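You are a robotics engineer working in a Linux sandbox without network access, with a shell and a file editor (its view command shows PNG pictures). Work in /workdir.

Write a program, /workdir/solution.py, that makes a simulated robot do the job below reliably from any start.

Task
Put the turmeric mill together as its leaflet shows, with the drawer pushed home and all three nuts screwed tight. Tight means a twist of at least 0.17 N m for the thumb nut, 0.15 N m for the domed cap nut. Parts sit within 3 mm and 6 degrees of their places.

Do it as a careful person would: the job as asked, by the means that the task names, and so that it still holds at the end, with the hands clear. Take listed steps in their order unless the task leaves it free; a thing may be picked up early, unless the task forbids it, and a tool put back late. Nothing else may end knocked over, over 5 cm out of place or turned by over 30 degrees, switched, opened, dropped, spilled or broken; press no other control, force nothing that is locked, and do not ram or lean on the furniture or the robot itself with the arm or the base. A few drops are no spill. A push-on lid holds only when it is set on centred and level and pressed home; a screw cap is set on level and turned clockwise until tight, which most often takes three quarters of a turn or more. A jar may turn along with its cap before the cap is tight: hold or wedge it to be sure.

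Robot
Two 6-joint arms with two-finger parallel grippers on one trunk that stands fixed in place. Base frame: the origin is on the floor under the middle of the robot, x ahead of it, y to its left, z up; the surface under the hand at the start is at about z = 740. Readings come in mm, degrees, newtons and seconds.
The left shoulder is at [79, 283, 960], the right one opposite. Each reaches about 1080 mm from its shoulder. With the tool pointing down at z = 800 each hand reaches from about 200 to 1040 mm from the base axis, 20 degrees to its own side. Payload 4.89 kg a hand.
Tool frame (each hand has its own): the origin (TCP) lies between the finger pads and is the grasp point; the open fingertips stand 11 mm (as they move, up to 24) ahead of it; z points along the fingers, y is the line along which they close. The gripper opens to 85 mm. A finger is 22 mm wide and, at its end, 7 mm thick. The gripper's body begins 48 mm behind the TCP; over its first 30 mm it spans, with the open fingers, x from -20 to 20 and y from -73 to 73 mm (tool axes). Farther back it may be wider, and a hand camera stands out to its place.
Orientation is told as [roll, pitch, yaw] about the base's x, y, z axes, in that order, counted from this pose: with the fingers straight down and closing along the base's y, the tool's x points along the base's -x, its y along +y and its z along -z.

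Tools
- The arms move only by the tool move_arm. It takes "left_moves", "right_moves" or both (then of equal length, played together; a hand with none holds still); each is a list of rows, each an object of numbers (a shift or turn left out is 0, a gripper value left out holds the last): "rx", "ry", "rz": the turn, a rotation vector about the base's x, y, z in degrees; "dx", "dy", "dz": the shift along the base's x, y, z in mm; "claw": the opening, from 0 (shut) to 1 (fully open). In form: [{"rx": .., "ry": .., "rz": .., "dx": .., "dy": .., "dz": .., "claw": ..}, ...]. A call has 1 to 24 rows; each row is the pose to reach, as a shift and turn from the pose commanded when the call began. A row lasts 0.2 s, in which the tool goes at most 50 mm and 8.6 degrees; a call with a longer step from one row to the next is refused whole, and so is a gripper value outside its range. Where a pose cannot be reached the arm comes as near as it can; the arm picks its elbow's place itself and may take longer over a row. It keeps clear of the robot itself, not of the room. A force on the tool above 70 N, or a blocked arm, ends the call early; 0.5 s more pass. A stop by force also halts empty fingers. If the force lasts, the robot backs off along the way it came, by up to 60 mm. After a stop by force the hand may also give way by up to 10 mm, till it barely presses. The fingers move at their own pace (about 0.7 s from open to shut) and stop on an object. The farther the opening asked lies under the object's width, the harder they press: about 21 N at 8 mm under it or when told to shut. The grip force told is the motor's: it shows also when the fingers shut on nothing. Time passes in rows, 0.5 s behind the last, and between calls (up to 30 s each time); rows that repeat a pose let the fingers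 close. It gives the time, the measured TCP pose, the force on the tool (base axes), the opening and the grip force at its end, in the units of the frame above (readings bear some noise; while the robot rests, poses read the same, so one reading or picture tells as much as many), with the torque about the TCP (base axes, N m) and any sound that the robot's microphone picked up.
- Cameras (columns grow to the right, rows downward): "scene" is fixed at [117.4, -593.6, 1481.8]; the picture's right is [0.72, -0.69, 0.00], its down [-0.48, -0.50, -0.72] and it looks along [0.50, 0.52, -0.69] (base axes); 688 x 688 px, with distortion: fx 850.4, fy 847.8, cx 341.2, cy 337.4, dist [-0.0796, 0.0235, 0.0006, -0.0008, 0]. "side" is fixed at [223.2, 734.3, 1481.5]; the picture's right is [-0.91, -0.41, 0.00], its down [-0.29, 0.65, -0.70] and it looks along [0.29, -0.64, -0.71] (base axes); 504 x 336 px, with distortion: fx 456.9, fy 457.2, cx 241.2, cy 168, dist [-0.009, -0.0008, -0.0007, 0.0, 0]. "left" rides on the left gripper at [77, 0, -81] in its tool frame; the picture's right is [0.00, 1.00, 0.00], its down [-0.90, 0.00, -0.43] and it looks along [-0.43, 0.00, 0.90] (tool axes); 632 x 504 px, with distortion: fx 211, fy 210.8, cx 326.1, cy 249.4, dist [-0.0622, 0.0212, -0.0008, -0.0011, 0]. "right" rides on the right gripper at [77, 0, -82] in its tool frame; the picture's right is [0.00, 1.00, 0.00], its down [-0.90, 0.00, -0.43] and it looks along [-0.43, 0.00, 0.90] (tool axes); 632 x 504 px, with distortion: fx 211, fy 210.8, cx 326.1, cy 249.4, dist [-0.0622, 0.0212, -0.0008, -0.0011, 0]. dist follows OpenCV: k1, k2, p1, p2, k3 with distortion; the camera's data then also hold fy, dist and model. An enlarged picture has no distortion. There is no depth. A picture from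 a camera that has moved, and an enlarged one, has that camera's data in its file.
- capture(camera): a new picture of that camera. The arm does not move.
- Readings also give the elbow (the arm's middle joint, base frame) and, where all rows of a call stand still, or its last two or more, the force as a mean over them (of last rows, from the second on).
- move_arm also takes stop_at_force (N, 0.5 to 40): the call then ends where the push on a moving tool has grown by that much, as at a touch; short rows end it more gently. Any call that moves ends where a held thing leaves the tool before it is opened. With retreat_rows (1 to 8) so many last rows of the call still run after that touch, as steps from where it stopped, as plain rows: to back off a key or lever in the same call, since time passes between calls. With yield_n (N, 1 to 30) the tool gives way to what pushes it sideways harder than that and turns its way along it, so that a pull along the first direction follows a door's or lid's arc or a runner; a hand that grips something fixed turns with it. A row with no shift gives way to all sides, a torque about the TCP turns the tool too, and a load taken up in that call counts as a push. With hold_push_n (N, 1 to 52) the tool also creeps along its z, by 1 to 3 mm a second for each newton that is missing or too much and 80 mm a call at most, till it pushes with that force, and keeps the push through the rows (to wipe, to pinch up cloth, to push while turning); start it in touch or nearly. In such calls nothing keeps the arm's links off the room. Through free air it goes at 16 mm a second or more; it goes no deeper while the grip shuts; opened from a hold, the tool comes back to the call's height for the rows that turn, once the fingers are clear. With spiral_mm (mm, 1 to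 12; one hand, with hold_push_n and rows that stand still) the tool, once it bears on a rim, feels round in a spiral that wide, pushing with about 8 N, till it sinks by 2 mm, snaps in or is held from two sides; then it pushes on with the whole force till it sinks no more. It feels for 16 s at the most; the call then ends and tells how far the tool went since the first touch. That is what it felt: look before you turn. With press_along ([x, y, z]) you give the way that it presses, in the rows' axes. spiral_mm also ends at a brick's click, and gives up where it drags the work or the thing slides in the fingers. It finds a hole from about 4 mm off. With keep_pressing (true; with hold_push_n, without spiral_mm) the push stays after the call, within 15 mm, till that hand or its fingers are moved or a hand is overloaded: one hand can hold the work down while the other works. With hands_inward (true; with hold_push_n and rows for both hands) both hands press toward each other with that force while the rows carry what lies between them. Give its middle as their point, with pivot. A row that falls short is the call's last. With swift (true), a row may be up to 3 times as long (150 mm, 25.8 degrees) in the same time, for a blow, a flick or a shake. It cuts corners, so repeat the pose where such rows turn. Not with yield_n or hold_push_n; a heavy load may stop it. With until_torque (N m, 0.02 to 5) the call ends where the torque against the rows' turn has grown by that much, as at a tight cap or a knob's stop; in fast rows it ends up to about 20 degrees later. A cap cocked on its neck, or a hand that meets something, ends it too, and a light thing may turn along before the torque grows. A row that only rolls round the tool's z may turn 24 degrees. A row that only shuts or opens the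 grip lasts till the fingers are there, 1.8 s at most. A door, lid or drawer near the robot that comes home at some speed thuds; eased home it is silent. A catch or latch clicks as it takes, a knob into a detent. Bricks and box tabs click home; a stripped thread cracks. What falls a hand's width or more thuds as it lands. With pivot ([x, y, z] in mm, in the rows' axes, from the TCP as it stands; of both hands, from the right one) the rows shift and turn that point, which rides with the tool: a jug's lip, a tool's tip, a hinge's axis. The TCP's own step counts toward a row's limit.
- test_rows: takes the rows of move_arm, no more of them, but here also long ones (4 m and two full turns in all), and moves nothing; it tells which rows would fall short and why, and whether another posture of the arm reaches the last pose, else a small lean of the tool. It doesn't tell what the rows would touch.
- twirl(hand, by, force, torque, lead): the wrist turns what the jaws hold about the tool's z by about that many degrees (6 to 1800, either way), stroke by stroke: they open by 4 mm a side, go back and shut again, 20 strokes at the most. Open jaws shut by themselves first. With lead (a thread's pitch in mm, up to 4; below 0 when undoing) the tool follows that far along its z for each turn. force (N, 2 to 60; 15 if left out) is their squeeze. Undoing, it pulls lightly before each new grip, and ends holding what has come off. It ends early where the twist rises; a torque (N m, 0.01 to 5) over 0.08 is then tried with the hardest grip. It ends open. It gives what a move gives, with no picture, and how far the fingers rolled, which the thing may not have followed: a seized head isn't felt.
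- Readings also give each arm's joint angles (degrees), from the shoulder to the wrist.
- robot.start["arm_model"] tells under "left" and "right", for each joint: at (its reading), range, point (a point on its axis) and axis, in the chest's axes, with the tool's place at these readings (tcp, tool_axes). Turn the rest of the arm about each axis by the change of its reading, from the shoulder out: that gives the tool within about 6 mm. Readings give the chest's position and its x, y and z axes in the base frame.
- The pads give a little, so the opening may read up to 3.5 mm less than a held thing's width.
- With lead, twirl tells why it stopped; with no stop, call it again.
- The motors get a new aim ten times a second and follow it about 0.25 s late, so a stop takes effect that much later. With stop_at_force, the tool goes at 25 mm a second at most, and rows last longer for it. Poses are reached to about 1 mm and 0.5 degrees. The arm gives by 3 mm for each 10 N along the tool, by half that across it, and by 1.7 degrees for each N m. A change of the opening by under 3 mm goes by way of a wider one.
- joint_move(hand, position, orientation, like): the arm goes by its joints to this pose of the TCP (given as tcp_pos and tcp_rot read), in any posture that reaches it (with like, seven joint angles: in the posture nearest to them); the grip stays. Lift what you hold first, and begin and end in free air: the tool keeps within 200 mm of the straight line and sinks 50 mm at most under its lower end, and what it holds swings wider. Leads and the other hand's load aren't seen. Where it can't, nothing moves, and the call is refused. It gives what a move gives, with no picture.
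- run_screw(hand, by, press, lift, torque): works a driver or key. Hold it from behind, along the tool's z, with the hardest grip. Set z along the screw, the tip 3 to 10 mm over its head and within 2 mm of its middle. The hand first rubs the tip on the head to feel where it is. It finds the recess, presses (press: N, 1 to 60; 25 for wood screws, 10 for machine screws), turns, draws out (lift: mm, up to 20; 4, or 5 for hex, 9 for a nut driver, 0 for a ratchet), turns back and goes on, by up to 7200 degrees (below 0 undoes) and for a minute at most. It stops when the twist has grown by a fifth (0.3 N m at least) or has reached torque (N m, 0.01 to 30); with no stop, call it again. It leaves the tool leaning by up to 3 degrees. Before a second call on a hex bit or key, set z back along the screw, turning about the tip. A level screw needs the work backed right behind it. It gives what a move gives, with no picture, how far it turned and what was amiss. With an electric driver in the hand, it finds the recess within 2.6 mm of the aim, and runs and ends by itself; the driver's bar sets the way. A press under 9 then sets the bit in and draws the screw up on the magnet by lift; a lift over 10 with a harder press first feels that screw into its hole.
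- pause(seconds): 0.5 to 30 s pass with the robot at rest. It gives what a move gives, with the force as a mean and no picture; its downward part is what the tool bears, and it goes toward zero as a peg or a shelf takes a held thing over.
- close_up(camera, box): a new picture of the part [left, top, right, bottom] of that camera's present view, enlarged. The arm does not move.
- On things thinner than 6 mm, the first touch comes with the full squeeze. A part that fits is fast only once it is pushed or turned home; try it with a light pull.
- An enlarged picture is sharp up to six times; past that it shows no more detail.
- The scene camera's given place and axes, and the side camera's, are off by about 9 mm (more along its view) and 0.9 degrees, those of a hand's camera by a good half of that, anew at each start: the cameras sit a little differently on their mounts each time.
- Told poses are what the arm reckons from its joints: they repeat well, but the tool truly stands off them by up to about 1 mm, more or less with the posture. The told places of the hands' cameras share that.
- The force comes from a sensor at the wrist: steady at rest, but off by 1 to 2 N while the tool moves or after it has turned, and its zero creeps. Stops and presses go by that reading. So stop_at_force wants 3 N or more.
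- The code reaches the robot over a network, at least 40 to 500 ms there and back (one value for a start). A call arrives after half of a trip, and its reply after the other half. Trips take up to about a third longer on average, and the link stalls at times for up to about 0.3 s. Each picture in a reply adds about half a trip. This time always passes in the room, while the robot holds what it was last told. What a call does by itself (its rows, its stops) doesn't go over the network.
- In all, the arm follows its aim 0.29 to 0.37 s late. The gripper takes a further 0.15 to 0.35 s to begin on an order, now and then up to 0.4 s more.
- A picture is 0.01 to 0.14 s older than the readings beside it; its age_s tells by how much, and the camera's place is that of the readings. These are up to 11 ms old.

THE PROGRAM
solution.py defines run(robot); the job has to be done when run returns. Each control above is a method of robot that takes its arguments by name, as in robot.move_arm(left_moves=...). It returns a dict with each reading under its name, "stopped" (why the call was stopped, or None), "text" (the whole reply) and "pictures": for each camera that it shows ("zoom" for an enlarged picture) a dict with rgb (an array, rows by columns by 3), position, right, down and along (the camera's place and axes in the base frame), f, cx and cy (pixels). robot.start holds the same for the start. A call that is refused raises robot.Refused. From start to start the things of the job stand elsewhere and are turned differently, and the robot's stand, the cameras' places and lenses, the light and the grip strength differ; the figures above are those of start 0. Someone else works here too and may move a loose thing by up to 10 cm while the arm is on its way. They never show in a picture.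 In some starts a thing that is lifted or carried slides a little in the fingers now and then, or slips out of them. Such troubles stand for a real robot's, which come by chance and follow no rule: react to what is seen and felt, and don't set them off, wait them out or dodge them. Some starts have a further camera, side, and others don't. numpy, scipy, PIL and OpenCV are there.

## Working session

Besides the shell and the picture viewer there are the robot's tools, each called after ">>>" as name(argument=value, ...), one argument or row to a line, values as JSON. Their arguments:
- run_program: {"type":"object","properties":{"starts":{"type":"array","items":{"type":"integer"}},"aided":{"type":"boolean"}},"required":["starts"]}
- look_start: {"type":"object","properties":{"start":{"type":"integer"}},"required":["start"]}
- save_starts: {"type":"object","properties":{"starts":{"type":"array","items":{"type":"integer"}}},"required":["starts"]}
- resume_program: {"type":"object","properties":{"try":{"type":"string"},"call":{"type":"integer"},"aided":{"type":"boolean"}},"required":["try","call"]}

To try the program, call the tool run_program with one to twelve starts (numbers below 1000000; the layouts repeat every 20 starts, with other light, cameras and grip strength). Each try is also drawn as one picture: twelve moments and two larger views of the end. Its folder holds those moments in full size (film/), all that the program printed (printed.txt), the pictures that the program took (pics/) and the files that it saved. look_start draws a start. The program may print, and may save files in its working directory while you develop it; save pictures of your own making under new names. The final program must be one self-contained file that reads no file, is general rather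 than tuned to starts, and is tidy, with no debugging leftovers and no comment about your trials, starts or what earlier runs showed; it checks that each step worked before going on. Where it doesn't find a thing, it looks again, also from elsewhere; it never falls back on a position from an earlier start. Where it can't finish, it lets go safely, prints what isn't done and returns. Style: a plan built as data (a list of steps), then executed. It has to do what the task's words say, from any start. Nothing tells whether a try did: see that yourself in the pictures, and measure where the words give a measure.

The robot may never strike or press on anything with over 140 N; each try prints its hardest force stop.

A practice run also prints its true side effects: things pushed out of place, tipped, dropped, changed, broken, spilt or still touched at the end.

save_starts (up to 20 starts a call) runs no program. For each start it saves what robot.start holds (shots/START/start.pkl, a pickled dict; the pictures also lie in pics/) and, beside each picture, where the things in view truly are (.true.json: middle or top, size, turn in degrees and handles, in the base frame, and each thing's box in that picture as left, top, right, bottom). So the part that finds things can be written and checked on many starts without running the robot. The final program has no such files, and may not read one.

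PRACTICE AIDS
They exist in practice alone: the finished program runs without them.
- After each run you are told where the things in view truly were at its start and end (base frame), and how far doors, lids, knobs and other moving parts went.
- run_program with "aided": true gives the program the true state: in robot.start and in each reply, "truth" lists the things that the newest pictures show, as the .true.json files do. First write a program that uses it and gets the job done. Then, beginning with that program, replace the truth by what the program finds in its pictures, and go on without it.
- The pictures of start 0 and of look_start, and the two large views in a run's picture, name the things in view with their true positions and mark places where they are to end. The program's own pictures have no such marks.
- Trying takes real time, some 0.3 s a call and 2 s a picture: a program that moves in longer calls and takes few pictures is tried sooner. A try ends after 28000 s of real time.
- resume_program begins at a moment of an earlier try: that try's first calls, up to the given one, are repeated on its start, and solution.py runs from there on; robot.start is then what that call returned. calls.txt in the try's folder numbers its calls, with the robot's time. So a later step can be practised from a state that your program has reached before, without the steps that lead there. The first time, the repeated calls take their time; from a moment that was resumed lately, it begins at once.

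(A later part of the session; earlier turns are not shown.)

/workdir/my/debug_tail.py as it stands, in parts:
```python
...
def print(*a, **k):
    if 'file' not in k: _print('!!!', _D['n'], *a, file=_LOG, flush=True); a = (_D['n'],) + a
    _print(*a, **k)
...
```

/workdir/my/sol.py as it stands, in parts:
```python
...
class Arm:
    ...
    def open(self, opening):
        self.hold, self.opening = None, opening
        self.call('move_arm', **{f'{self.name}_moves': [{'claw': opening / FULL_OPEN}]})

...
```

```bash
cd /workdir/my; cat > strokes.py <<'EOF'
import re,sys
for run in sys.argv[1:]:
    print('==',run); out=[]
    for l in open(f'/workdir/runs/{run}/log.txt'):
        if l.startswith('###') and ('screw' in l or 'point' in l): print(' '.join(out)); out=[]; print(l.strip()[4:50])
        m=re.match(r"(\d+) ([\d.]+) [lr] (roll|open|shut|move)\S*(?:tighten|point_cr|turn)\S* (\d+) (\{.*?\})? ?(\[.*?\]) (\[.*?\]) F (\[.*?\]) T (\[.*?\]) w (\S+) (\S+) (STOP)?",l)
        if m:
            n,t,kind,rows,kw,p,r,F,T,w,g,st=m.groups(); kw=eval(kw) if kw else {}
            if float(w)<28: out.append(f"[{kw.get('until_torque',0):.2f}:{eval(r)[2]:.0f}{'!' if st else ''} {eval(T)[2]:.2f}]")
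            elif kind in('roll','open'): out.append(f"{eval(T)[2]:.2f}")
        if l.startswith('!!!'): out.append('TROUBLE')
    print(' '.join(out))
EOF
python3 strokes.py 016_start2 016_start6 016_start16 | sed 's/0\./\./g'; grep -h "shut<pick" ../runs/016_start{6,16}/log.txt | awk '{print $(NF)}' | tr '\n' ' '
```

```text
== 016_start2

screw the first thumb nut tight @call 116 cloc
[.00:-2! .00] [.08:-92 .05] .01 [.08:-92 .06] .00 [.08:-92 .04] -.02 [.08:-87! .05] .01 [.18:-69 .06] -.01 [.08:-92 .04] .01 [.08:-92 .05] .00 [.08:-92 .05] -.01 [.08:-92 .02] .01 [.08:-92 .05] .00 [.08:-92 .05] -.01 [.08:-90! .03] .03 [.18:-69 .02] -.03 [.08:-92 .05] -.02 [.08:-92! .05] .03 [.18:-69 .04] .02 [.08:-92 .04] -.01 [.08:-92 .07] .00 [.08:-92 .06] .01 [.08:-92 .05] -.01 [.08:-88! .02] .02 [.18:-69 .05] .01 [.08:-92 .07] .01 [.08:-92 .04] .00 [.08:-92 .05] -.01 [.08:-29! -.08] -.02 [.18:-6! -.06] .01 [.22:-6! -.10] -.03
screw the second thumb nut tight @call 191 clo
[.00:178! .00] [.08:88 .04] -.01 [.08:88 .03] .00 [.08:88 .04] .01 [.08:88 .05] -.01 [.08:88 .04] .02 [.08:88 .04] .00 [.08:88 .05] .02 [.08:88 .03] .00 [.08:88 .04] .01 [.08:88 .04] .02 [.08:88 .05] -.02 [.08:88 .04] .01 [.08:88 .03] .01 [.08:88 .02] .01 [.08:88 .04] -.02 [.08:88 .05] .01 [.08:88 .04] .00 [.08:88 .03] -.01 [.08:88 .04] .01 [.08:88 .04] .02 [.08:88 .03] -.02 [.08:88 .05] .01 [.08:88 .06] .00 [.08:88! -.01] .00 [.18:145! -.16] .01 [.22:173! -.15] .00
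screw the cap nut tight @call 309 clock 694.4 
[.00:134! -.01] [.08:-30! .07] .00 [.16:68 .01] .01 [.08:-26! .05] .00 [.16:67 .04] .01 [.08:-28! .01] -.02 [.16:68 .05] .02 [.08:-58! .05] .00 [.16:67 .04] .01 [.08:16! .08] .01 [.16:67 .05] .00 [.08:-6! .04] .02 [.16:67 .03] .01 TROUBLE .00 [.08:-19! .12] .00 [.16:69 .05] .01 [.08:-41! .07] .01 [.16:67 .03] .00 [.08:-45! .05] .00 [.16:67 .00] .01 [.08:-11! .03] .01 [.16:68 .02] -.01 [.08:15! .03] .00 [.16:67 .05] .03 [.08:-52! .06] .01 [.16:67 .01] .01 TROUBLE -.01 [.08:-33! .03] .00 [.16:67 .03] -.02 [.08:-31! .06] .00 [.16:68 .02] .00 [.08:-34! .06] .00 [.16:67 .03] -.01 [.08:-5! .03] .02 [.16:67 .02] .00 [.08:-33! .04] .00 [.16:67 .03] .00 [.08:-13! .03] -.01 [.16:67 .06] .04 TROUBLE .00 [.08:-61! .07] -.01 [.16:67 .04] .00 [.08:73! -.01] .01 [.16:92! -.09] -.01 [.22:85! -.03] .00
point the crank as the leaflet shows @call 432
.03 TROUBLE TROUBLE TROUBLE TROUBLE TROUBLE
== 016_start6

screw the first thumb nut tight @call 115 cloc
[.00:7! -.01] [.08:-83 .06] .00 [.08:-83 .04] -.02 [.08:-83 .07] .00 [.08:-83 .04] -.02 [.08:-83 .06] .00 [.08:-83 .05] -.02 [.08:-83 .02] .00 [.08:-83! .06] .01 [.18:-60 .06] .01 [.08:-83 .05] .00 [.08:-83 .06] -.01 [.08:-83 .05] -.01 [.08:-83 .05] .00 [.08:-83 .03] -.02 [.08:-83 .02] .01 [.08:-83 .05] -.02 [.08:-69! .03] .02 [.18:-60 .03] -.02 [.08:-83 .04] .02 [.08:-83 .04] -.02 [.08:-83 .04] .01 [.08:-83 .04] -.01 [.08:-83 .02] .01 [.08:-83 -.01] -.02 [.08:-42! -.03] .00 [.18:-19! -.12] .00 [.22:-25! -.13] .01
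screw the second thumb nut tight @call 185 clo
[.00:-177! .00] [.08:97 .04] .00 [.08:97 .06] .01 [.08:97 .02] -.01 [.08:97 .03] .00 [.08:97 .04] -.02 [.08:97 .06] .01 [.08:97 .04] .00 [.08:97 .05] -.01 [.08:97 .05] .00 [.08:97 .05] -.01 [.08:97 .04] .01 [.08:97 .03] .00 [.08:97 .02] .01 [.08:97 .04] -.01 [.08:97 .05] .00 [.08:97 .03] .00 [.08:97 .03] -.01 [.08:97 .06] -.01 [.08:97 .03] .01 [.08:97 .03] .02 [.08:96 .04] .00 [.08:97 .05] .01 [.08:97 .02] -.02 [.08:97 .04] .02 [.08:97 .03] -.03 [.08:177! -.12] .02 [.18:172! -.12] .00 [.22:169! -.11] .00
screw the cap nut tight @call 306 clock 753.7 
[.00:138! -.01] [.08:-40! .03] .00 [.16:71 .04] -.01 [.08:-57! .06] .01 [.16:71 .03] -.03 [.08:-52! .08] .02 [.16:71 .03] .00 [.08:-33! .04] .00 [.16:71 .04] -.01 [.08:-47! .09] .00 [.16:71 .02] -.01 [.08:-54! .05] .00 [.16:71 .03] .01 TROUBLE .01 [.08:-77! .05] -.01 [.16:71 .04] .02 [.08:-55! .04] -.03 [.16:71 .05] .01 [.08:-46! .07] .01 [.16:71 .04] -.01 [.08:-72! .10] .02 [.16:71 .03] .00 [.08:-17! .02] .02 [.16:71 .02] .00 [.08:-56! .06] -.01 [.16:71 .04] .03 TROUBLE .00 [.08:-47! .03] -.01 [.16:71 .04] .00 [.08:-6! .07] .00 [.16:72 .02] .01 [.08:-68! .05] .00 [.16:71 .03] .00 [.08:-60! .07] .00 [.16:71 .03] -.01 [.08:-49! .06] .01 [.16:71 .01] -.01 [.08:-62! .06] .00 [.16:71 .06] .03 TROUBLE -.01 [.08:96! -.05] .00 [.16:92! -.09] -.01 [.22:104! -.14] .01
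point the crank as the leaflet shows @call 431
.11 TROUBLE TROUBLE TROUBLE TROUBLE TROUBLE
== 016_start16

screw the first thumb nut tight @call 116 cloc
[.00:-11! .01] [.08:-101 -.01] -.01 [.08:-102 -.02] .00 [.08:-101 -.01] -.01 [.08:-101 .00] .02 [.08:-101 -.01] -.01 [.08:-101 .00] .00 [.08:-101 -.01] .00 [.08:-102 .00] .00 [.08:-102 .00] .00 [.08:-102 .00] -.01 [.08:-101 .00] .00 [.08:-101 -.01] .01 [.08:-102 -.01] .00 [.08:-101 -.01] .00 [.08:-101 -.01] .00 [.08:-101 -.01] .00 [.08:-102 .00] .00 [.08:-101 -.01] .00 [.08:-102 -.02] .00 [.08:-101 -.02] -.01 [.08:-101 .00] .02 [.08:-102 -.02] -.01 [.08:-102 -.01] .00 [.08:-97! -.17] .00 [.18:-17! -.10] .01 [.22:-16! -.21] .02
screw the second thumb nut tight @call 182 clo
[.00:169! .01] [.08:79 .00] .00 [.08:79 .00] .00 [.08:79 .00] -.01 [.08:79 .00] .00 [.08:79 .02] -.01 [.08:79 .00] .00 [.08:78 .02] -.01 [.08:78 .01] .01 [.08:79 .00] .00 [.08:79 .01] .00 [.08:79 .00] .00 [.08:79 .01] .00 [.08:79 .01] .01 [.08:79 .00] -.01 [.08:78 .00] .01 [.08:79 -.01] .00 [.08:79 .01] .00 [.08:79 .01] .01 [.08:79 .00] -.01 [.08:79 .02] .00 [.08:79 .02] .02 [.08:79 .00] -.02 [.08:79 .01] .02 [.08:83! -.14] -.01 [.18:164! -.07] .01 [.22:164! -.22] .00
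screw the cap nut tight @call 297 clock 615.7 
[.00:149! .01] [.08:-81 -.06] .00 [.08:-81 -.09] -.02 [.08:-81 -.06] .00 [.08:-81 -.08] .00 [.08:-81 -.08] .00 [.08:-81 -.06] .00 [.08:-81 -.08] -.01 [.08:-81 -.07] .00 [.08:-81 -.06] .00 [.08:-81 -.06] .00 [.08:-81 -.08] .00 [.08:-81 -.06] .01 [.08:-81 -.08] .00 [.08:-81 -.08] .00 [.08:-81 -.06] .00 [.08:-81 -.07] .00 [.08:-81 -.08] .00 [.08:-81 -.07] .01 [.08:-81 -.08] .00 [.08:-81 -.07] .01 [.08:-81 -.07] -.10 TROUBLE .00 [.08:-81 -.07] .00 [.08:-81 -.08] .00 [.08:-81 -.08] .01 [.08:-81 -.07] .00 [.08:-81 -.06] .00 [.08:-81 -.08] .00 [.08:-81 -.10] -.01 [.08:-81 -.07] .00 [.08:-81 -.07] -.01 [.08:-81 -.08] .01 [.08:-30! -.15] -.01 [.16:151! -.16] .00 [.22:139! -.08] .01
point the crank as the leaflet shows @call 387
.00 TROUBLE TROUBLE TROUBLE TROUBLE TROUBLE
25.0 20.0 26.2 25.6 25.3 25.9 25.1 25.8 25.9 26.1 25.9 26.2 25.9 37.8 37.8 38.1 37.8 36.9 38.1 38.0 37.6 37.7 37.0 37.5 38.0 37.6 
```

```bash
cd /workdir/runs; grep -h "TRUTH" 013_start0/printed.txt | cut -c1-130 | awk '/shaft|crank|cap/' | head -70; grep -ho "'[^']*\(heard\|sound\|click\|crack\|thud\)[^']*'" 016_*/log.txt | sort | uniq -c
```

```text
     TRUTH domed cap nut [568.0, -17.0, 927.0] 103.0 0 [917.0, 938.0] {}
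     TRUTH mill crank [568.0, 22.0, 924.0] 90.0 2 [903.0, 944.0] {}
     TRUTH burr shaft [568.0, -17.0, 863.0] 75.0 0 [800.0, 926.0] {}
     TRUTH domed cap nut [569.0, -17.0, 926.0] 109.0 0 [915.0, 936.0] {}
     TRUTH mill crank [568.0, 22.0, 923.0] 91.0 1 [903.0, 942.0] {}
     TRUTH burr shaft [569.0, -17.0, 863.0] -165.0 0 [800.0, 926.0] {}
     TRUTH domed cap nut [569.0, -17.0, 924.0] -170.0 0 [913.0, 935.0] {}
     TRUTH mill crank [568.0, 22.0, 922.0] 91.0 0 [903.0, 941.0] {}
     TRUTH burr shaft [569.0, -17.0, 863.0] -150.0 0 [800.0, 926.0] {}
     TRUTH domed cap nut [568.0, -17.0, 924.0] 143.0 0 [913.0, 934.0] {}
     TRUTH mill crank [568.0, 22.0, 922.0] 91.0 0 [903.0, 940.0] {}
     TRUTH burr shaft [569.0, -17.0, 863.0] -150.0 0 [800.0, 926.0] {}
     TRUTH domed cap nut [568.0, -17.0, 924.0] 108.0 0 [913.0, 934.0] {}
     TRUTH mill crank [568.0, 22.0, 922.0] 90.0 0 [903.0, 941.0] {}
     TRUTH burr shaft [568.0, -17.0, 863.0] -151.0 0 [800.0, 926.0] {}
     TRUTH domed cap nut [568.0, -17.0, 924.0] 111.0 0 [913.0, 934.0] {}
     TRUTH mill crank [568.0, 22.0, 922.0] 91.0 0 [903.0, 941.0] {}
     TRUTH burr shaft [569.0, -17.0, 863.0] -151.0 0 [800.0, 926.0] {}
     TRUTH domed cap nut [568.0, -17.0, 924.0] 114.0 0 [913.0, 934.0] {}
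     TRUTH mill crank [568.0, 22.0, 922.0] 91.0 0 [903.0, 941.0] {}
     TRUTH burr shaft [569.0, -17.0, 863.0] -151.0 0 [800.0, 926.0] {}
     TRUTH domed cap nut [568.0, -17.0, 924.0] 114.0 0 [913.0, 934.0] {}
     TRUTH mill crank [568.0, 22.0, 922.0] 91.0 0 [903.0, 941.0] {}
     TRUTH burr shaft [569.0, -17.0, 863.0] -150.0 0 [800.0, 926.0] {}
     TRUTH domed cap nut [568.0, -17.0, 924.0] 114.0 0 [913.0, 934.0] {}
     TRUTH mill crank [568.0, 22.0, 922.0] 91.0 0 [903.0, 940.0] {}
     TRUTH burr shaft [568.0, -17.0, 863.0] -150.0 0 [800.0, 926.0] {}
     TRUTH domed cap nut [568.0, -17.0, 924.0] 114.0 0 [913.0, 934.0] {}
     TRUTH mill crank [568.0, 22.0, 922.0] 91.0 0 [903.0, 940.0] {}
     TRUTH burr shaft [568.0, -17.0, 863.0] -150.0 0 [800.0, 926.0] {}
     TRUTH domed cap nut [569.0, -16.0, 924.0] 114.0 0 [913.0, 934.0] {}
     TRUTH mill crank [569.0, 23.0, 922.0] 91.0 0 [903.0, 941.0] {}
     TRUTH burr shaft [569.0, -16.0, 863.0] -150.0 0 [800.0, 926.0] {}
     TRUTH domed cap nut [569.0, -16.0, 924.0] 63.0 0 [913.0, 934.0] {}
     TRUTH mill crank [599.0, 8.0, 922.0] 39.0 0 [903.0, 941.0] {}
     TRUTH burr shaft [569.0, -16.0, 863.0] 158.0 0 [800.0, 926.0] {}
     TRUTH domed cap nut [569.0, -16.0, 924.0] 63.0 0 [913.0, 934.0] {}
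     TRUTH mill crank [599.0, 8.0, 922.0] 39.0 0 [903.0, 941.0] {}
     TRUTH burr shaft [569.0, -16.0, 863.0] 158.0 0 [800.0, 926.0] {}
```

```bash
cd /workdir/my; ls; wc -l src/*; cat src/10_head.py src/20_shapes.py
```

```text
a.jpg
b.jpg
build.py
c.jpg
cal0.pkl
cal0.py
cal1.py
cal2.py
cal3.pkl
cal3.py
col.py
d.jpg
data.py
debug_tail.py
ed.py
geo.py
lay.py
layouts.png
lg.sh
mkresume.py
mock.py
mock_extra.py
mont.py
mount0.pkl
o1
o2
p1.pkl
p2.pkl
probe2.py
probe_lib.py
rd.py
scenes0.jpg
scenes12.jpg
scenes18.jpg
scenes6.jpg
show.py
sol.py
src
strokes.py
t1.py
t10.py
t2.py
t3.py
t4.py
t5.py
t6.py
t7.py
t8.py
t9.py
truth.txt
vis0.py
x_stop.py
   91 src/10_head.py
  175 src/20_shapes.py
  320 src/30_vision.py
  242 src/40_arm.py
  334 src/50_bench.py
  351 src/60_job.py
   51 src/70_plan.py
 1564 total
"""Puts the turmeric mill together with two arms, guided by the hands' cameras and wrist sensors.

Lengths are in mm, angles in degrees, and heights are counted from the table top.
"""
from dataclasses import dataclass, replace
from functools import cache, cached_property

import cv2
import numpy as np
from scipy.optimize import least_squares
from scipy.spatial import cKDTree
from scipy.spatial.transform import Rotation

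TABLE = 740.0
UP = np.array([0.0, 0.0, 1.0])


class Trouble(Exception):
    """A step did not work, and may be tried again."""


class Dropped(Trouble):
    """A part has left the fingers."""


# ---------------------------------------------------------------- geometry

def heading(angle):
    return np.array([np.cos(np.radians(angle)), np.sin(np.radians(angle)), 0.0])


def bearing(vector):
    return float(np.degrees(np.arctan2(vector[1], vector[0])))


def wrap(angle, period=360.0):
    return (angle + period / 2) % period - period / 2


def spin(angle):
    return np.column_stack([heading(angle), heading(angle + 90), UP])


def gap(a, b):
    """Distance as seen from above."""
    return float(np.hypot(a[0] - b[0], a[1] - b[1]))


def at_height(point, z):
    return np.array([point[0], point[1], z], float)


def line(a, b, step=3.0):
    """Samples of a straight edge, each a point and a direction."""
    a, b = np.array(a, float), np.array(b, float)
    length = np.linalg.norm(b - a)
    count = max(2, round(length / step))
    share = (np.arange(count) + 0.5) / count
    return np.hstack([a + np.outer(share, b - a), np.tile((b - a) / length, (count, 1))])


def arc(radius, z, x=0.0, y=0.0, start=0.0, end=360.0, step=3.0):
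    """Samples of a level round edge, each a point and a direction."""
    count = max(round((end - start) / 22.5), round(radius * np.radians(end - start) / step))
    angles = start + (end - start) * (np.arange(count) + 0.5) / count
    return np.array([[*(heading(a) * radius + [x, y, z]), *heading(a + 90)] for a in angles])


def frame(x0, x1, y0, y1, z, step=3.0):
    corners = [(x0, y0, z), (x1, y0, z), (x1, y1, z), (x0, y1, z)]
    return np.vstack([line(corners[i - 1], corners[i], step) for i in range(4)])


def slab(x0, x1, y0, y1, z, step=5.0):
    """Points that cover a level rectangle."""
    xs, ys = (np.linspace(a, b, int(np.ceil((b - a) / step)) + 1) for a, b in ((x0, x1), (y0, y1)))
    return np.array([(x, y, z) for x in xs for y in ys], float)


def disc(radius, z, x=0.0, y=0.0, inner=0.0, step=5.0):
    """Points that cover a level disc or ring."""
    radii = np.linspace(inner, radius, int(np.ceil((radius - inner) / step)) + 1)
    return np.vstack([arc(r, z, x, y, step=step)[:, :3] for r in radii])


def moved(samples, turn, shift):
    """Points, or edge samples, taken into another frame."""
    parts = [samples[:, :3] @ turn.T + shift]
    return np.hstack(parts + [samples[:, 3:] @ turn.T] if samples.shape[1] > 3 else parts)


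# ---------------------------------------------------------------- the parts

@dataclass(frozen=True)
class Grip:
    """How the fingers take a part."""
    spot: tuple            # where the TCP goes, in the part's frame
    width: float
    opening: float
    turns: tuple = tuple(range(0, 360, 10))    # the hand's possible yaws, counted from the part's
    pitch: float = 0.0


@dataclass(frozen=True, eq=False)
class Shape:
    """What a kind of part looks like, standing upright with its foot at the origin."""
    name: str
    edges: np.ndarray      # edges that show from any side above
    paint: str
    painted: np.ndarray    # points that have that paint
    blocks: tuple          # the tops of convex pieces that together enclose it
    grip: Grip = None
    drums: tuple = ()      # (x, radius, bottom, top) of round pieces, whose outline depends on the view
    period: float = 0.0    # the turn after which it looks the same; 0 if it is round
    match: float = 0.4     # the least score at which it counts as seen

    def outline(self, eye):
        """Edge samples as seen from this point."""
        found = [self.edges]
        for x, radius, bottom, top in self.drums:
            toward = bearing(eye - [x, 0, 0])
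            half = np.degrees(np.arccos(min(0.9, radius / max(gap(eye, (x, 0)), 1.0))))
            found.append(arc(radius, top, x, 0, step=max(radius / 8, 0.7)))
            if bottom < 4:
                found.append(arc(radius, bottom, x, 0, toward - half, toward + half, 2.0))
            for side in (half, -half):
                foot = heading(toward + side) * radius + [x, 0, 0]
                found.append(line(foot + bottom * UP, foot + top * UP, 5.0))
                found[-1][:, 3:] = heading(bearing(eye - foot))    # looks just like an upright edge from there
        return np.vstack(found)

    @cached_property
    def solid(self):
        return np.vstack(self.blocks)

    @cached_property
    def surround(self):
        """Points on the table a little way round it."""
        points = disc(self.radius + 18, 0)
        distance = cKDTree(self.solid[:, :2]).query(points[:, :2])[0]
        return points[(distance > 10) & (distance < 19)]

    @cached_property
    def radius(self):
        return float(np.hypot(self.solid[:, 0], self.solid[:, 1]).max())

    @cached_property
    def height(self):
        return float(self.solid[:, 2].max())


class BoxShape(Shape):
    def outline(self, eye):
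        """The top plate's edges, and those under it that it doesn't hide."""
        low = np.vstack([frame(-half, half, -half, half, z, 10) for half, z in ((PLATE, 60.5), (75, 12), (75, 0))])
        for z in (62, BOX_TOP):
            crossing = low[:, :2] + (eye[:2] - low[:, :2]) * (z - low[:, 2:3]) / (eye[2] - low[:, 2:3])
            low = low[np.abs(crossing).max(1) > PLATE + (z == BOX_TOP)]
        return np.vstack([self.edges, low])


BOX_TOP, PLATE = 77.1, 71.82
STUD = 79.2

BOX = BoxShape(
    'box', np.vstack([frame(-PLATE, PLATE, -PLATE, PLATE, BOX_TOP, 5), arc(24.56, BOX_TOP)]),
    'brown', disc(62, BOX_TOP, inner=32, step=10),
    (slab(-72, 72, -72, 72, BOX_TOP), frame(-75, 75, -75, 75, 12, 5)[:, :3], disc(3, 94, 56, 56), disc(3, 94, -56, -56)),
    period=90)
DRAWER = Shape(
    'drawer', np.vstack([frame(-27.9, 27.9, -31, 55.4, 34), frame(-24, 24, -31, 51.4, 34),
                         frame(-35.7, 35.7, -38.8, -31, 42.6)]),
    'brass', slab(-3, 3, -55, -49, 24, 3),
    (slab(-28, 28, -31, 55, 34), slab(-36, 36, -39, -31, 43), slab(-7, 7, -56, -39, 28)),
    Grip((0, -35, 36), 71.4, 81, (90, 270)), period=360, match=0.33)
RING = Shape(
    'ring burr', np.vstack([arc(22.6, 30.4), arc(19.3, 30.4)]),
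    'grey', arc(21, 30.4)[:, :3], (disc(24, 30),), Grip((0, 0, 41.5), 47, 66))
SHAFT = Shape(
    'burr shaft', arc(14.2, 1.2, step=3),
    'dark', disc(12, 1.2, inner=6, step=3), (disc(15, 25), disc(6, 126)), Grip((0, 0, 97), 11.5, 40),
    drums=((0, 6, 26, 102.5), (0, 2.9, 113, 125)), match=0.33)
HOPPER = Shape(
    'hopper', np.vstack([arc(40, 52), arc(36, 52, step=6)] + [
        samples for side, turn in ((1, 0), (-1, 180)) for samples in (
            arc(11.4, 4, side * STUD, 0, turn - 125, turn + 125, 2), arc(3.9, 4, side * STUD),
            line((side * 50, 8, 4), (side * 70, 8, 4)), line((side * 50, -8, 4), (side * 70, -8, 4)))]),
    'brass', np.vstack([arc(37, 52, step=10)[:, :3], slab(55, 73, -4, 4, 4), slab(-73, -55, -4, 4, 4)]),
    (disc(40, 52), slab(-90, 90, -11, 11, 4)),
    Grip((0, 0, 48.6), 79.3, 85, (*range(-50, 51, 10), *range(130, 231, 10)), -30), period=180)
THUMB_NUT = Shape(
    'thumb nut', np.vstack([arc(11.1, 16, step=2), arc(3.3, 16)]),
    'grey', disc(9, 16, inner=6, step=3), (disc(12, 16),), Grip((0, 0, 29), 23.3, 40), match=0.65)
LID = Shape(
    'lid', np.vstack([arc(41, 9), arc(13.7, 25.6), arc(6.5, 25.6)]),
    'brown', disc(36, 9, inner=20, step=8), (disc(41, 11), disc(14, 26)), Grip((0, 0, 38), 27.5, 45))
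COLLAR = Shape(
    'collar', np.vstack([arc(20, 12.5), arc(6.6, 12.5)]),
    'black', disc(17, 12.5, inner=10, step=4), (disc(20, 13),), Grip((0, 0, 25.5), 39.5, 56),
    drums=((0, 20, 0, 12),), match=0.5)
CRANK = Shape(
    'crank', np.vstack([arc(12, 10, step=2), line((14, 7.3, 4), (60, 7.3, 4)),
                        line((14, -7.3, 4), (60, -7.3, 4)), arc(12.2, 26, 76.5)]),
    'black', np.vstack([slab(14, 56, -3, 3, 4), arc(8.5, 10)[:, :3]]),
    (disc(12, 10), slab(0, 84, -7, 7, 5), disc(12, 37, 76)), Grip((24, 0, 26.3), 14, 32, (0, 180)),
    drums=((0, 12, 0, 10),), period=360, match=0.45)
CAP_NUT = Shape(
    'cap nut', arc(11.2, 14.5, step=3),
    'brass', disc(9, 14.5, step=3), (disc(12, 21),), Grip((0, 0, 28), 23.3, 40), drums=((0, 11.2, 1, 14.5),))

LOOSE_PARTS = (HOPPER, DRAWER, LID, CRANK, RING, COLLAR, SHAFT, CAP_NUT, THUMB_NUT, THUMB_NUT)


@dataclass(eq=False)
class Part:
    """One part, with the place of its foot as far as that is known."""
    shape: Shape
    place: np.ndarray = None
    yaw: float = 0.0
    score: float = 0.0
    fitted: bool = False

    def world(self, samples):
        return moved(np.atleast_2d(np.asarray(samples, float)), spin(self.yaw), self.place)

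    def point(self, x, y, z):
        return self.world([x, y, z])[0]

    def local(self, points):
        return (points - self.place) @ spin(self.yaw)


# ---------------------------------------------------------------- the hand

TILT = np.radians(25.5)
CAMERA_AXES = np.array([[0, -np.cos(TILT), -np.sin(TILT)], [1, 0, 0], [0, -np.sin(TILT), np.cos(TILT)]])
CAMERA_PLACE = np.array([77.0, 0.0, -81.0])
FULL_OPEN = 85.0
PAD_EDGES = np.vstack([
    samples for y in (42.65, -42.65) for samples in (
        line((-5, y, 11.35), (5, y, 11.35), 0.8), line((-11, y, -13.65), (-11, y, 4.35), 1.5),
        line((9.77, y + np.sign(y), 9.35), (9.77, y + 5.5 * np.sign(y), 9.35), 0.6))])


def tip_reach(opening):
    """How far the fingertips stand ahead of the TCP."""
    return -32.3 + np.sqrt(57.15 ** 2 - (opening / 2 - 5.5) ** 2)


def gripper_blocks(opening):
    """Points on each finger and on the palm, in tool axes."""
    rings = [slab(-half, half, opening / 2, opening / 2 + thick, tip_reach(opening) - back, 7)
             for back, half, thick in ((0, 11, 7), (8, 11, 9), (17, 11, 14), (27, 13, 19), (37, 14, 26), (48, 16, 31))]
    span = max(48.0, opening / 2 + 31)
    palm = [slab(-20, 20, -span, span, z, 12) for z in (-48, -64)] + [arc(38, -68, step=12)[:, :3]]
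    return [np.vstack(rings), np.vstack(rings) * [1, -1, 1], np.vstack(palm)]


@cache
def hand_points(opening):
    """Points on the gripper, the camera and the wrist, in tool axes."""
    wrist = [arc(45, z, step=14)[:, :3] for z in (-80, -105, -135, -165, -195)]
    camera = [slab(50, 102, -26, 26, z, 13) for z in (-70, -95)]
    return np.vstack(gripper_blocks(opening) + wrist + camera)
```

```bash
cd /workdir/my; cat src/30_vision.py
```

```text
# ---------------------------------------------------------------- seeing

TALLEST = 270.0


def ramp(value, zero, one):
    return np.clip((value - zero) / (one - zero), 0, 1)


def sample(image, pixels, smooth=cv2.INTER_LINEAR):
    pixels = pixels.astype(np.float32)
    return cv2.remap(image, pixels[..., 0], pixels[..., 1], smooth)


def robust(errors, scale):
    """Errors reshaped so that a least-squares fit pays little heed to the large ones."""
    return np.sign(errors) * scale * np.sqrt(np.log1p((errors / scale) ** 2))


class View:
    """A picture from a hand's camera, with the tool's pose when it was taken."""

    def __init__(self, picture, tcp, opening, mount):
        self.rgb = picture['rgb']
        self.focal, self.middle = picture['f'], np.array([picture['cx'], picture['cy']])
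        axes = np.column_stack([picture['right'], picture['down'], picture['along']])
        self.tool = Rotation.from_matrix(axes).as_matrix() @ CAMERA_AXES.T
        self.tcp, self.opening, self.mount = np.array(tcp, float), opening, mount

    def camera(self, mount=None):
        mount = self.mount if mount is None else mount
        turn = Rotation.from_rotvec(mount[3:6], degrees=True).as_matrix()
        return self.tcp + self.tool @ (CAMERA_PLACE + mount[:3]), self.tool @ CAMERA_AXES @ turn

    def project(self, points, mount=None):
        eye, axes = self.camera(mount)
        seen = (points[..., :3] - eye) @ axes
        return seen[..., :2] / np.maximum(seen[..., 2:], 5.0) * self.focal + self.middle

    def scale(self, point):
        """Pixels to a millimetre at this point."""
        eye, axes = self.camera()
        return self.focal / max((point[:3] - eye) @ axes[:, 2], 5.0)

    def ground(self):
        """The stretch of table in the picture, as its lowest and highest x and y."""
        eye, axes = self.camera()
        rows, columns = self.rgb.shape[:2]
        corners = np.array([(0, 0), (columns, 0), (0, rows), (columns, rows)])
        rays = np.column_stack([(corners - self.middle) / self.focal, np.ones(4)]) @ axes.T
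        spots = eye + rays * ((eye[2] - TABLE) / np.maximum(-rays[:, 2:], 0.6))
        return spots[:, :2].min(0), spots[:, :2].max(0)

    def cover(self, blocks, grow=0):
        """A mask of the pixels that these convex blocks take up."""
        mask = np.zeros(self.rgb.shape[:2], np.uint8)
        for block in blocks:
            pixels = np.clip(self.project(block), -1e4, 1e4).astype(np.int32)
            cv2.fillConvexPoly(mask, cv2.convexHull(pixels), 1)
        return cv2.dilate(mask, np.ones((2 * grow + 1,) * 2, np.uint8))

    def unhidden(self, parts=()):
        """1 where neither a finger nor one of these parts is in the way, else 0."""
        blocks = [moved(block, self.tool, self.tcp) for block in gripper_blocks(self.opening)]
        blocks += [part.world(np.vstack([block, block * [1, 1, 0]])) for part in parts for block in part.shape.blocks]
        mask = 1 - self.cover(blocks, 3).astype(np.float32)
        mask[:4] = mask[-4:] = mask[:, :4] = mask[:, -4:] = 0
        return mask

    @cached_property
    def tones(self):
        """Brightness and two colour differences, weighted so that shadows make weak edges."""
        red, green, blue = cv2.split(cv2.GaussianBlur(np.sqrt(self.rgb.astype(np.float32) / 255), (0, 0), 0.8))
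        return cv2.merge([(red + green + blue) * 0.58, (red - green) * 1.8, (green - blue) * 1.8])

    @cached_property
    def paints(self):
        """How much each pixel has of each paint, judged against the colour of the table's wood."""
        red, green, blue = cv2.split(np.log(cv2.GaussianBlur(self.rgb.astype(np.float32), (0, 0), 1.0) + 8))
        redness, warmth = red - green, green - blue
        wood = (warmth > 0.25) & (warmth < 0.75) & (redness > 0.03) & (redness < 0.8 * warmth)
        if wood.mean() < 0.01:
            wood[:] = True
        redness = redness - float(np.median(redness[wood]))
        warmth = warmth / max(float(np.median(warmth[wood])), 0.25)
        light = green - float(np.median(green[wood]))
        brown = ramp(redness + 0.35 * (1 - warmth), 0.07, 0.14) * ramp(warmth, 0.25, 0.4)
        return {
            'grey': ramp(warmth, 0.72, 0.52) * ramp(light, -0.75, -0.45),
            'black': ramp(warmth, 0.8, 0.6) * ramp(light, -0.25, -0.5),
            'dark': ramp(warmth, 1.15, 0.9) * ramp(light, -0.15, -0.4),
            'brass': ramp(warmth, 1.3, 1.7),
            'brown': brown,
            'wood': ramp(warmth, 0.58, 0.72) * ramp(warmth, 1.5, 1.3) * ramp(light, -0.9, -0.6) * (1 - brown),
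        }

    def edge_profiles(self, samples, reach, mount=None):
        """Each sample's pixel and normal, and the strength of an edge at each offset along that normal."""
        pixels = self.project(samples, mount)
        along = self.project(samples[:, :3] + 0.1 * samples[:, 3:], mount) - pixels
        along /= np.linalg.norm(along, axis=1, keepdims=True) + 1e-9
        normals = along[:, ::-1] * [-1, 1]
        offsets = np.arange(-np.ceil(reach) - 1, np.ceil(reach) + 1.1, 0.5)
        across = pixels[:, None] + normals[:, None] * offsets[:, None]
        tones = np.mean([sample(self.tones, across + along[:, None] * k, cv2.INTER_CUBIC) for k in range(-2, 3)], 0)
        return pixels, normals, offsets[1:-1], np.linalg.norm(tones[:, 2:] - tones[:, :-2], axis=2)

    def find_edges(self, samples, reach, mask, mount=None):
        """The clearest edge within reach of each sample: pixels, normals, and weights (0 where none shows)."""
        pixels, normals, offsets, strength = self.edge_profiles(samples, reach, mount)
        left, peak, right = strength[:, :-2], strength[:, 1:-1], strength[:, 2:]
        merit = peak * (peak >= left) * (peak >= right) * np.exp(-(offsets[1:-1] / reach) ** 2)
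        pick = np.arange(len(samples)), merit.argmax(1)
        bend = np.minimum(left[pick] - 2 * peak[pick] + right[pick], -1e-9)
        shift = offsets[1:-1][pick[1]] + 0.25 * (left[pick] - right[pick]) / bend * (merit[pick] > 0)
        weight = ramp(peak[pick], 0.008, 0.035) * (merit[pick] > 0) * sample(mask, pixels[None])[0]
        return pixels + normals * shift[:, None], normals, weight

    def edge_errors(self, samples, edges, mount=None):
        pixels, normals, weight = edges
        return ((self.project(samples, mount) - pixels) * normals).sum(1) * weight


def sweep(view, shape, edges, low, high, cell, yaws, mask, base):
    """How well the shape fits the picture at each cell between low and high: its best score and yaw there."""
    pad = int(shape.radius / cell) + 3
    columns, rows = ((high - low) / cell).astype(int) + 1
    xs, ys = low[0] + cell * np.arange(-pad, columns + pad), low[1] + cell * np.arange(-pad, rows + pad)
    blur = max(0.4 * cell * view.scale(at_height((low + high) / 2, base)), 0.3)
    layers = cv2.GaussianBlur(np.dstack([view.tones, view.paints[shape.paint]]), (0, 0), blur)
    stride = 3 if cell > 2 else 1
    edges, painted = edges[::stride], shape.painted[::stride]

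    @cache
    def level(z):
        pixels = view.project(np.dstack(np.broadcast_arrays(xs[None], ys[:, None], base + z)))
        flat, seen = sample(layers, pixels), cv2.erode(sample(mask, pixels), np.ones((3, 3), np.uint8))
        gx, gy = (cv2.Sobel(flat[..., :3], cv2.CV_32F, i, 1 - i) / 8 for i in (1, 0))
        straight, slanted = (gy * gy - gx * gx).sum(2), (-2 * gx * gy).sum(2)
        weight = seen / (np.hypot(straight, slanted) + 0.02 ** 2)
        return straight * weight, slanted * weight, flat[..., 3] * seen

    @cache
    def votes(z, direction):
        if direction is None:
            return level(z)[2] * (0.35 / len(painted))
        cosine, sine, _ = heading(2 * direction) * 0.65 / len(edges)
        return level(z)[0] * float(cosine) + level(z)[1] * float(sine)

    scores = np.zeros((len(yaws), rows, columns), np.float32)
    points = np.vstack([edges[:, :3], painted])
    directions = np.degrees(np.arctan2(edges[:, 4], edges[:, 3]))
    for total, yaw in zip(scores, yaws):
        spots = np.round((points @ spin(yaw).T)[:, :2] / cell).astype(int) + pad
        kinds = list(np.round((directions + yaw) / 15) * 15 % 180) + [None] * len(painted)
        for (column, row), z, kind in zip(spots, points[:, 2], kinds):
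            total += votes(z, kind)[row:row + rows, column:column + columns]
    return scores.max(0), np.asarray(yaws, float)[scores.argmax(0)]


def fit_pose(view, samples_at, guess, spread, mask, reaches=(1.5, 0.8)):
    """Adjusts the numbers in guess till the edge samples that they give lie on the picture's edges."""
    values = np.array(guess, float)
    scale = view.scale(samples_at(values).mean(0))
    for reach in reaches:
        reach = max(reach * scale, 1.5)
        edges = view.find_edges(samples_at(values), reach, mask)
        values = least_squares(lambda v: np.r_[robust(view.edge_errors(samples_at(v), edges), reach / 4),
                                               (v - guess) / spread], values, max_nfev=12).x
    return values


def support(view, samples, mask):
    """The share of the samples that lie on an edge, and the share that is in view."""
    slack = max(0.6 * view.scale(samples.mean(0)), 1.0)
    pixels, _, offsets, strength = view.edge_profiles(samples, 3 * slack)
    near = strength[:, np.abs(offsets) <= slack].max(1)
    seen = sample(mask, pixels[None])[0]
    clear = ramp(near, 0.01, 0.04) * ramp(near / (strength.max(1) + 1e-6), 0.3, 0.8)
    return float((clear * seen).sum() / max(seen.sum(), 1.0)), float(seen.mean())


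def paint_share(view, paint, points, mask):
    pixels = view.project(points)[None]
    seen = sample(mask, pixels)
    return float((sample(view.paints[paint], pixels) * seen).sum() / max(seen.sum(), 1.0))


def measure(view, guess, mask, slack=3.0):
    """The part as it stands in the picture, found within slack of the guess, with a score up to 1."""
    shape, z = guess.shape, guess.place[2]
    cell = max(0.6, slack / 12)
    turns = np.arange(-1.5 * slack, 1.51 * slack, 1.5 * cell) / shape.radius if shape.period else np.zeros(1)
    yaws = guess.yaw + np.degrees(turns)
    outline, low = shape.outline(guess.local(view.camera()[0])), guess.place[:2] - slack
    scores, best_yaws = sweep(view, shape, outline, low, low + 2 * slack, cell, yaws, mask, z)
    row, column = np.unravel_index(scores.argmax(), scores.shape)
    start = [*(low + cell * np.array([column, row])), best_yaws[row, column]]
    x, y, yaw = fit_pose(view, lambda v: moved(outline, spin(v[2]), [v[0], v[1], z]), start,
                         [3, 3, 3 if shape.period else 0.01], mask)
    part = Part(shape, np.array([x, y, z]), yaw)
    edges, seen = support(view, part.world(outline), mask)
    paint = paint_share(view, shape.paint, part.world(shape.painted), mask)
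    part.score = edges * ramp(seen, 0.2, 0.6) * (0.2 + 0.8 * ramp(paint, 0.1, 0.7))
    return part


def peaks(view, shape, low, high, cell, mask, base, count):
    """Rough guesses at such a part between low and high, the likeliest first."""
    low, high = np.maximum(low, view.ground()[0]), np.minimum(high, view.ground()[1])
    if (high <= low).any():
        return
    yaws = np.arange(0, shape.period, 140 * cell / shape.radius) if shape.period else [0]
    scores, best_yaws = sweep(view, shape, shape.edges, low, high, cell, yaws, mask, base)
    for _ in range(count):
        row, column = np.unravel_index(scores.argmax(), scores.shape)
        if scores[row, column] > 0.2:
            place = at_height(low + cell * np.array([column, row]), base)
            yield Part(shape, place, best_yaws[row, column], float(scores[row, column]))
        cv2.circle(scores, (int(column), int(row)), int(15 / cell), 0, -1)


def find_part(views, shape, others, base, near=np.zeros(2), reach=2000.0):
    """The best match for such a part on the table, apart from the others, or None."""
    masks = [view.unhidden(others) for view in views]
    taken = cKDTree(np.vstack([part.world(part.shape.solid)[:, :2] for part in others] + [(1e4, 0)]))
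    guesses = [guess for view, mask in zip(views, masks) for guess in
               peaks(view, shape, near[:2] - reach, near[:2] + reach, 2.5 if shape.period else 1.3, mask, base, 4)]
    found, tried = [], []
    for guess in sorted(guesses, key=lambda guess: -guess.score):
        if len(tried) == 6 or any(gap(guess.place, old.place) < 4 and abs(wrap(guess.yaw - old.yaw)) < 9
                                  for old in tried):
            continue
        tried.append(guess)
        sights = []
        for view, mask in zip(views, masks):
            if sample(mask, view.project(guess.world(shape.edges))[None]).mean() > 0.6:
                part = measure(view, guess, mask, 4.0)
                around = paint_share(view, 'wood', part.world(shape.surround), mask)
                part.score *= 0.1 + 0.9 * ramp(around, 0.45, 0.8)
                sights.append(part)
        if sights:
            part = max(sights, key=lambda sight: sight.score)
            overlap = np.mean(taken.query(part.world(shape.solid)[:, :2])[0] < 3)
            part.score = (part.score + np.mean([sight.score for sight in sights])) / 2 * ramp(overlap, 0.6, 0.3)
            found.append(part)
    best = max(found, key=lambda part: part.score, default=None)
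    return best if best and best.score > shape.match else None


def find_box(view, near=np.zeros(2), reach=2000.0):
    """The box in a picture whose camera may sit a little off its told place, or None."""
    mask = view.unhidden()
    for guess in peaks(view, BOX, near[:2] - reach, near[:2] + reach, 4.0, mask, TABLE, 1):
        pose = fit_pose(view, lambda v: moved(BOX.edges, spin(v[3]), v[:3]), [*guess.place, guess.yaw],
                        [20, 20, 20, 10], mask, (8, 4, 2, 1))
        box = Part(BOX, pose[:3], pose[3])
        edges, seen = support(view, box.world(BOX.edges), mask)
        box.score = edges * seen * paint_share(view, 'brown', box.world(BOX.painted), mask)
        if box.score > 0.3:
            return box
    return None


def calibrate(box_views, boxes, finger_view):
    """The camera's mount and the box, fitted to the edges of the box and of the open fingers."""
    def box_edges(values):
        return moved(BOX.edges, spin(values[9]), values[6:9])

    def errors(values):
        pairs = [(view, box_edges(values), found) for view, found in zip(box_views, edges)]
        pairs += [(finger_view, pads, pad_edges)] if pad_edges else []
        misses = [robust(view.edge_errors(samples, found, values[:6]), softness) for view, samples, found in pairs]
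        return np.concatenate(misses + [values[:3] / 10, values[3:6] / 0.7, [(values[8] - TABLE) / 2]])

    pads = moved(PAD_EDGES, finger_view.tool, finger_view.tcp)
    yaws = [boxes[0].yaw + wrap(box.yaw - boxes[0].yaw, 90) for box in boxes]
    edges = [view.find_edges(moved(BOX.edges, spin(yaw), box.place), 3, view.unhidden())
             for view, box, yaw in zip(box_views, boxes, yaws)]
    pad_edges, softness = None, 5.0
    values = least_squares(errors, np.r_[np.zeros(6), boxes[0].place[:2], TABLE, yaws[0]]).x
    for reach in (14, 7, 3, 2):
        edges = [view.find_edges(box_edges(values), 3, view.unhidden(), values[:6]) for view in box_views]
        pad_edges = finger_view.find_edges(pads, reach, np.ones(finger_view.rgb.shape[:2], np.float32), values[:6])
        softness = max(reach / 8, 0.4)
        values = least_squares(errors, values).x
    return values[:6], Part(BOX, values[6:9], values[9])


def opening_contrast(view, box):
    """How much less red the box's front wall is in the middle than at its ends; it is so where the drawer goes in."""
    def redness(x0, x1):
        wall = np.vstack([line((x0, -62, z), (x1, -62, z), 2) for z in (20, 25, 30, 35)])
        red, green, _ = np.median(sample(view.rgb, view.project(box.world(wall))[None])[0], 0) + 8.0
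        return np.log(red / green)

    return float(min(redness(-56, -38), redness(38, 56)) - redness(-22, 22))


def map_clutter(views, parts):
    """Points on top of whatever is neither bare table nor a part, taken to be higher the wider it is."""
    cell = 5.0
    grid = np.dstack(np.broadcast_arrays(np.arange(150, 1150, cell)[None], np.arange(-800, 800, cell)[:, None], TABLE))
    framed, shown, wood = np.zeros((3, *grid.shape[:2]))
    for view in views:
        pixels = view.project(grid)
        clear = sample(view.unhidden(parts), pixels) > 0.99
        framed += sample(view.unhidden(), pixels) > 0.99
        shown += clear
        wood += clear * sample(view.paints['wood'], pixels)
    clutter = ((framed == 0) | (wood < 0.5 * shown)).astype(np.uint8)
    for operation, size in ((cv2.MORPH_OPEN, 2), (cv2.MORPH_CLOSE, 9), (cv2.MORPH_OPEN, 5)):
        clutter = cv2.morphologyEx(clutter, operation, np.ones((size, size), np.uint8))
    count, regions, sizes, _ = cv2.connectedComponentsWithStats(1 - clutter)
    if count > 1:
        clutter = (regions != 1 + sizes[1:, cv2.CC_STAT_AREA].argmax()).astype(np.uint8)
    grid[..., 2] += np.minimum(20 + 2.6 * cell * cv2.distanceTransform(clutter, cv2.DIST_L2, 5), TALLEST)
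    return grid[::2, ::2][clutter[::2, ::2] > 0]
```

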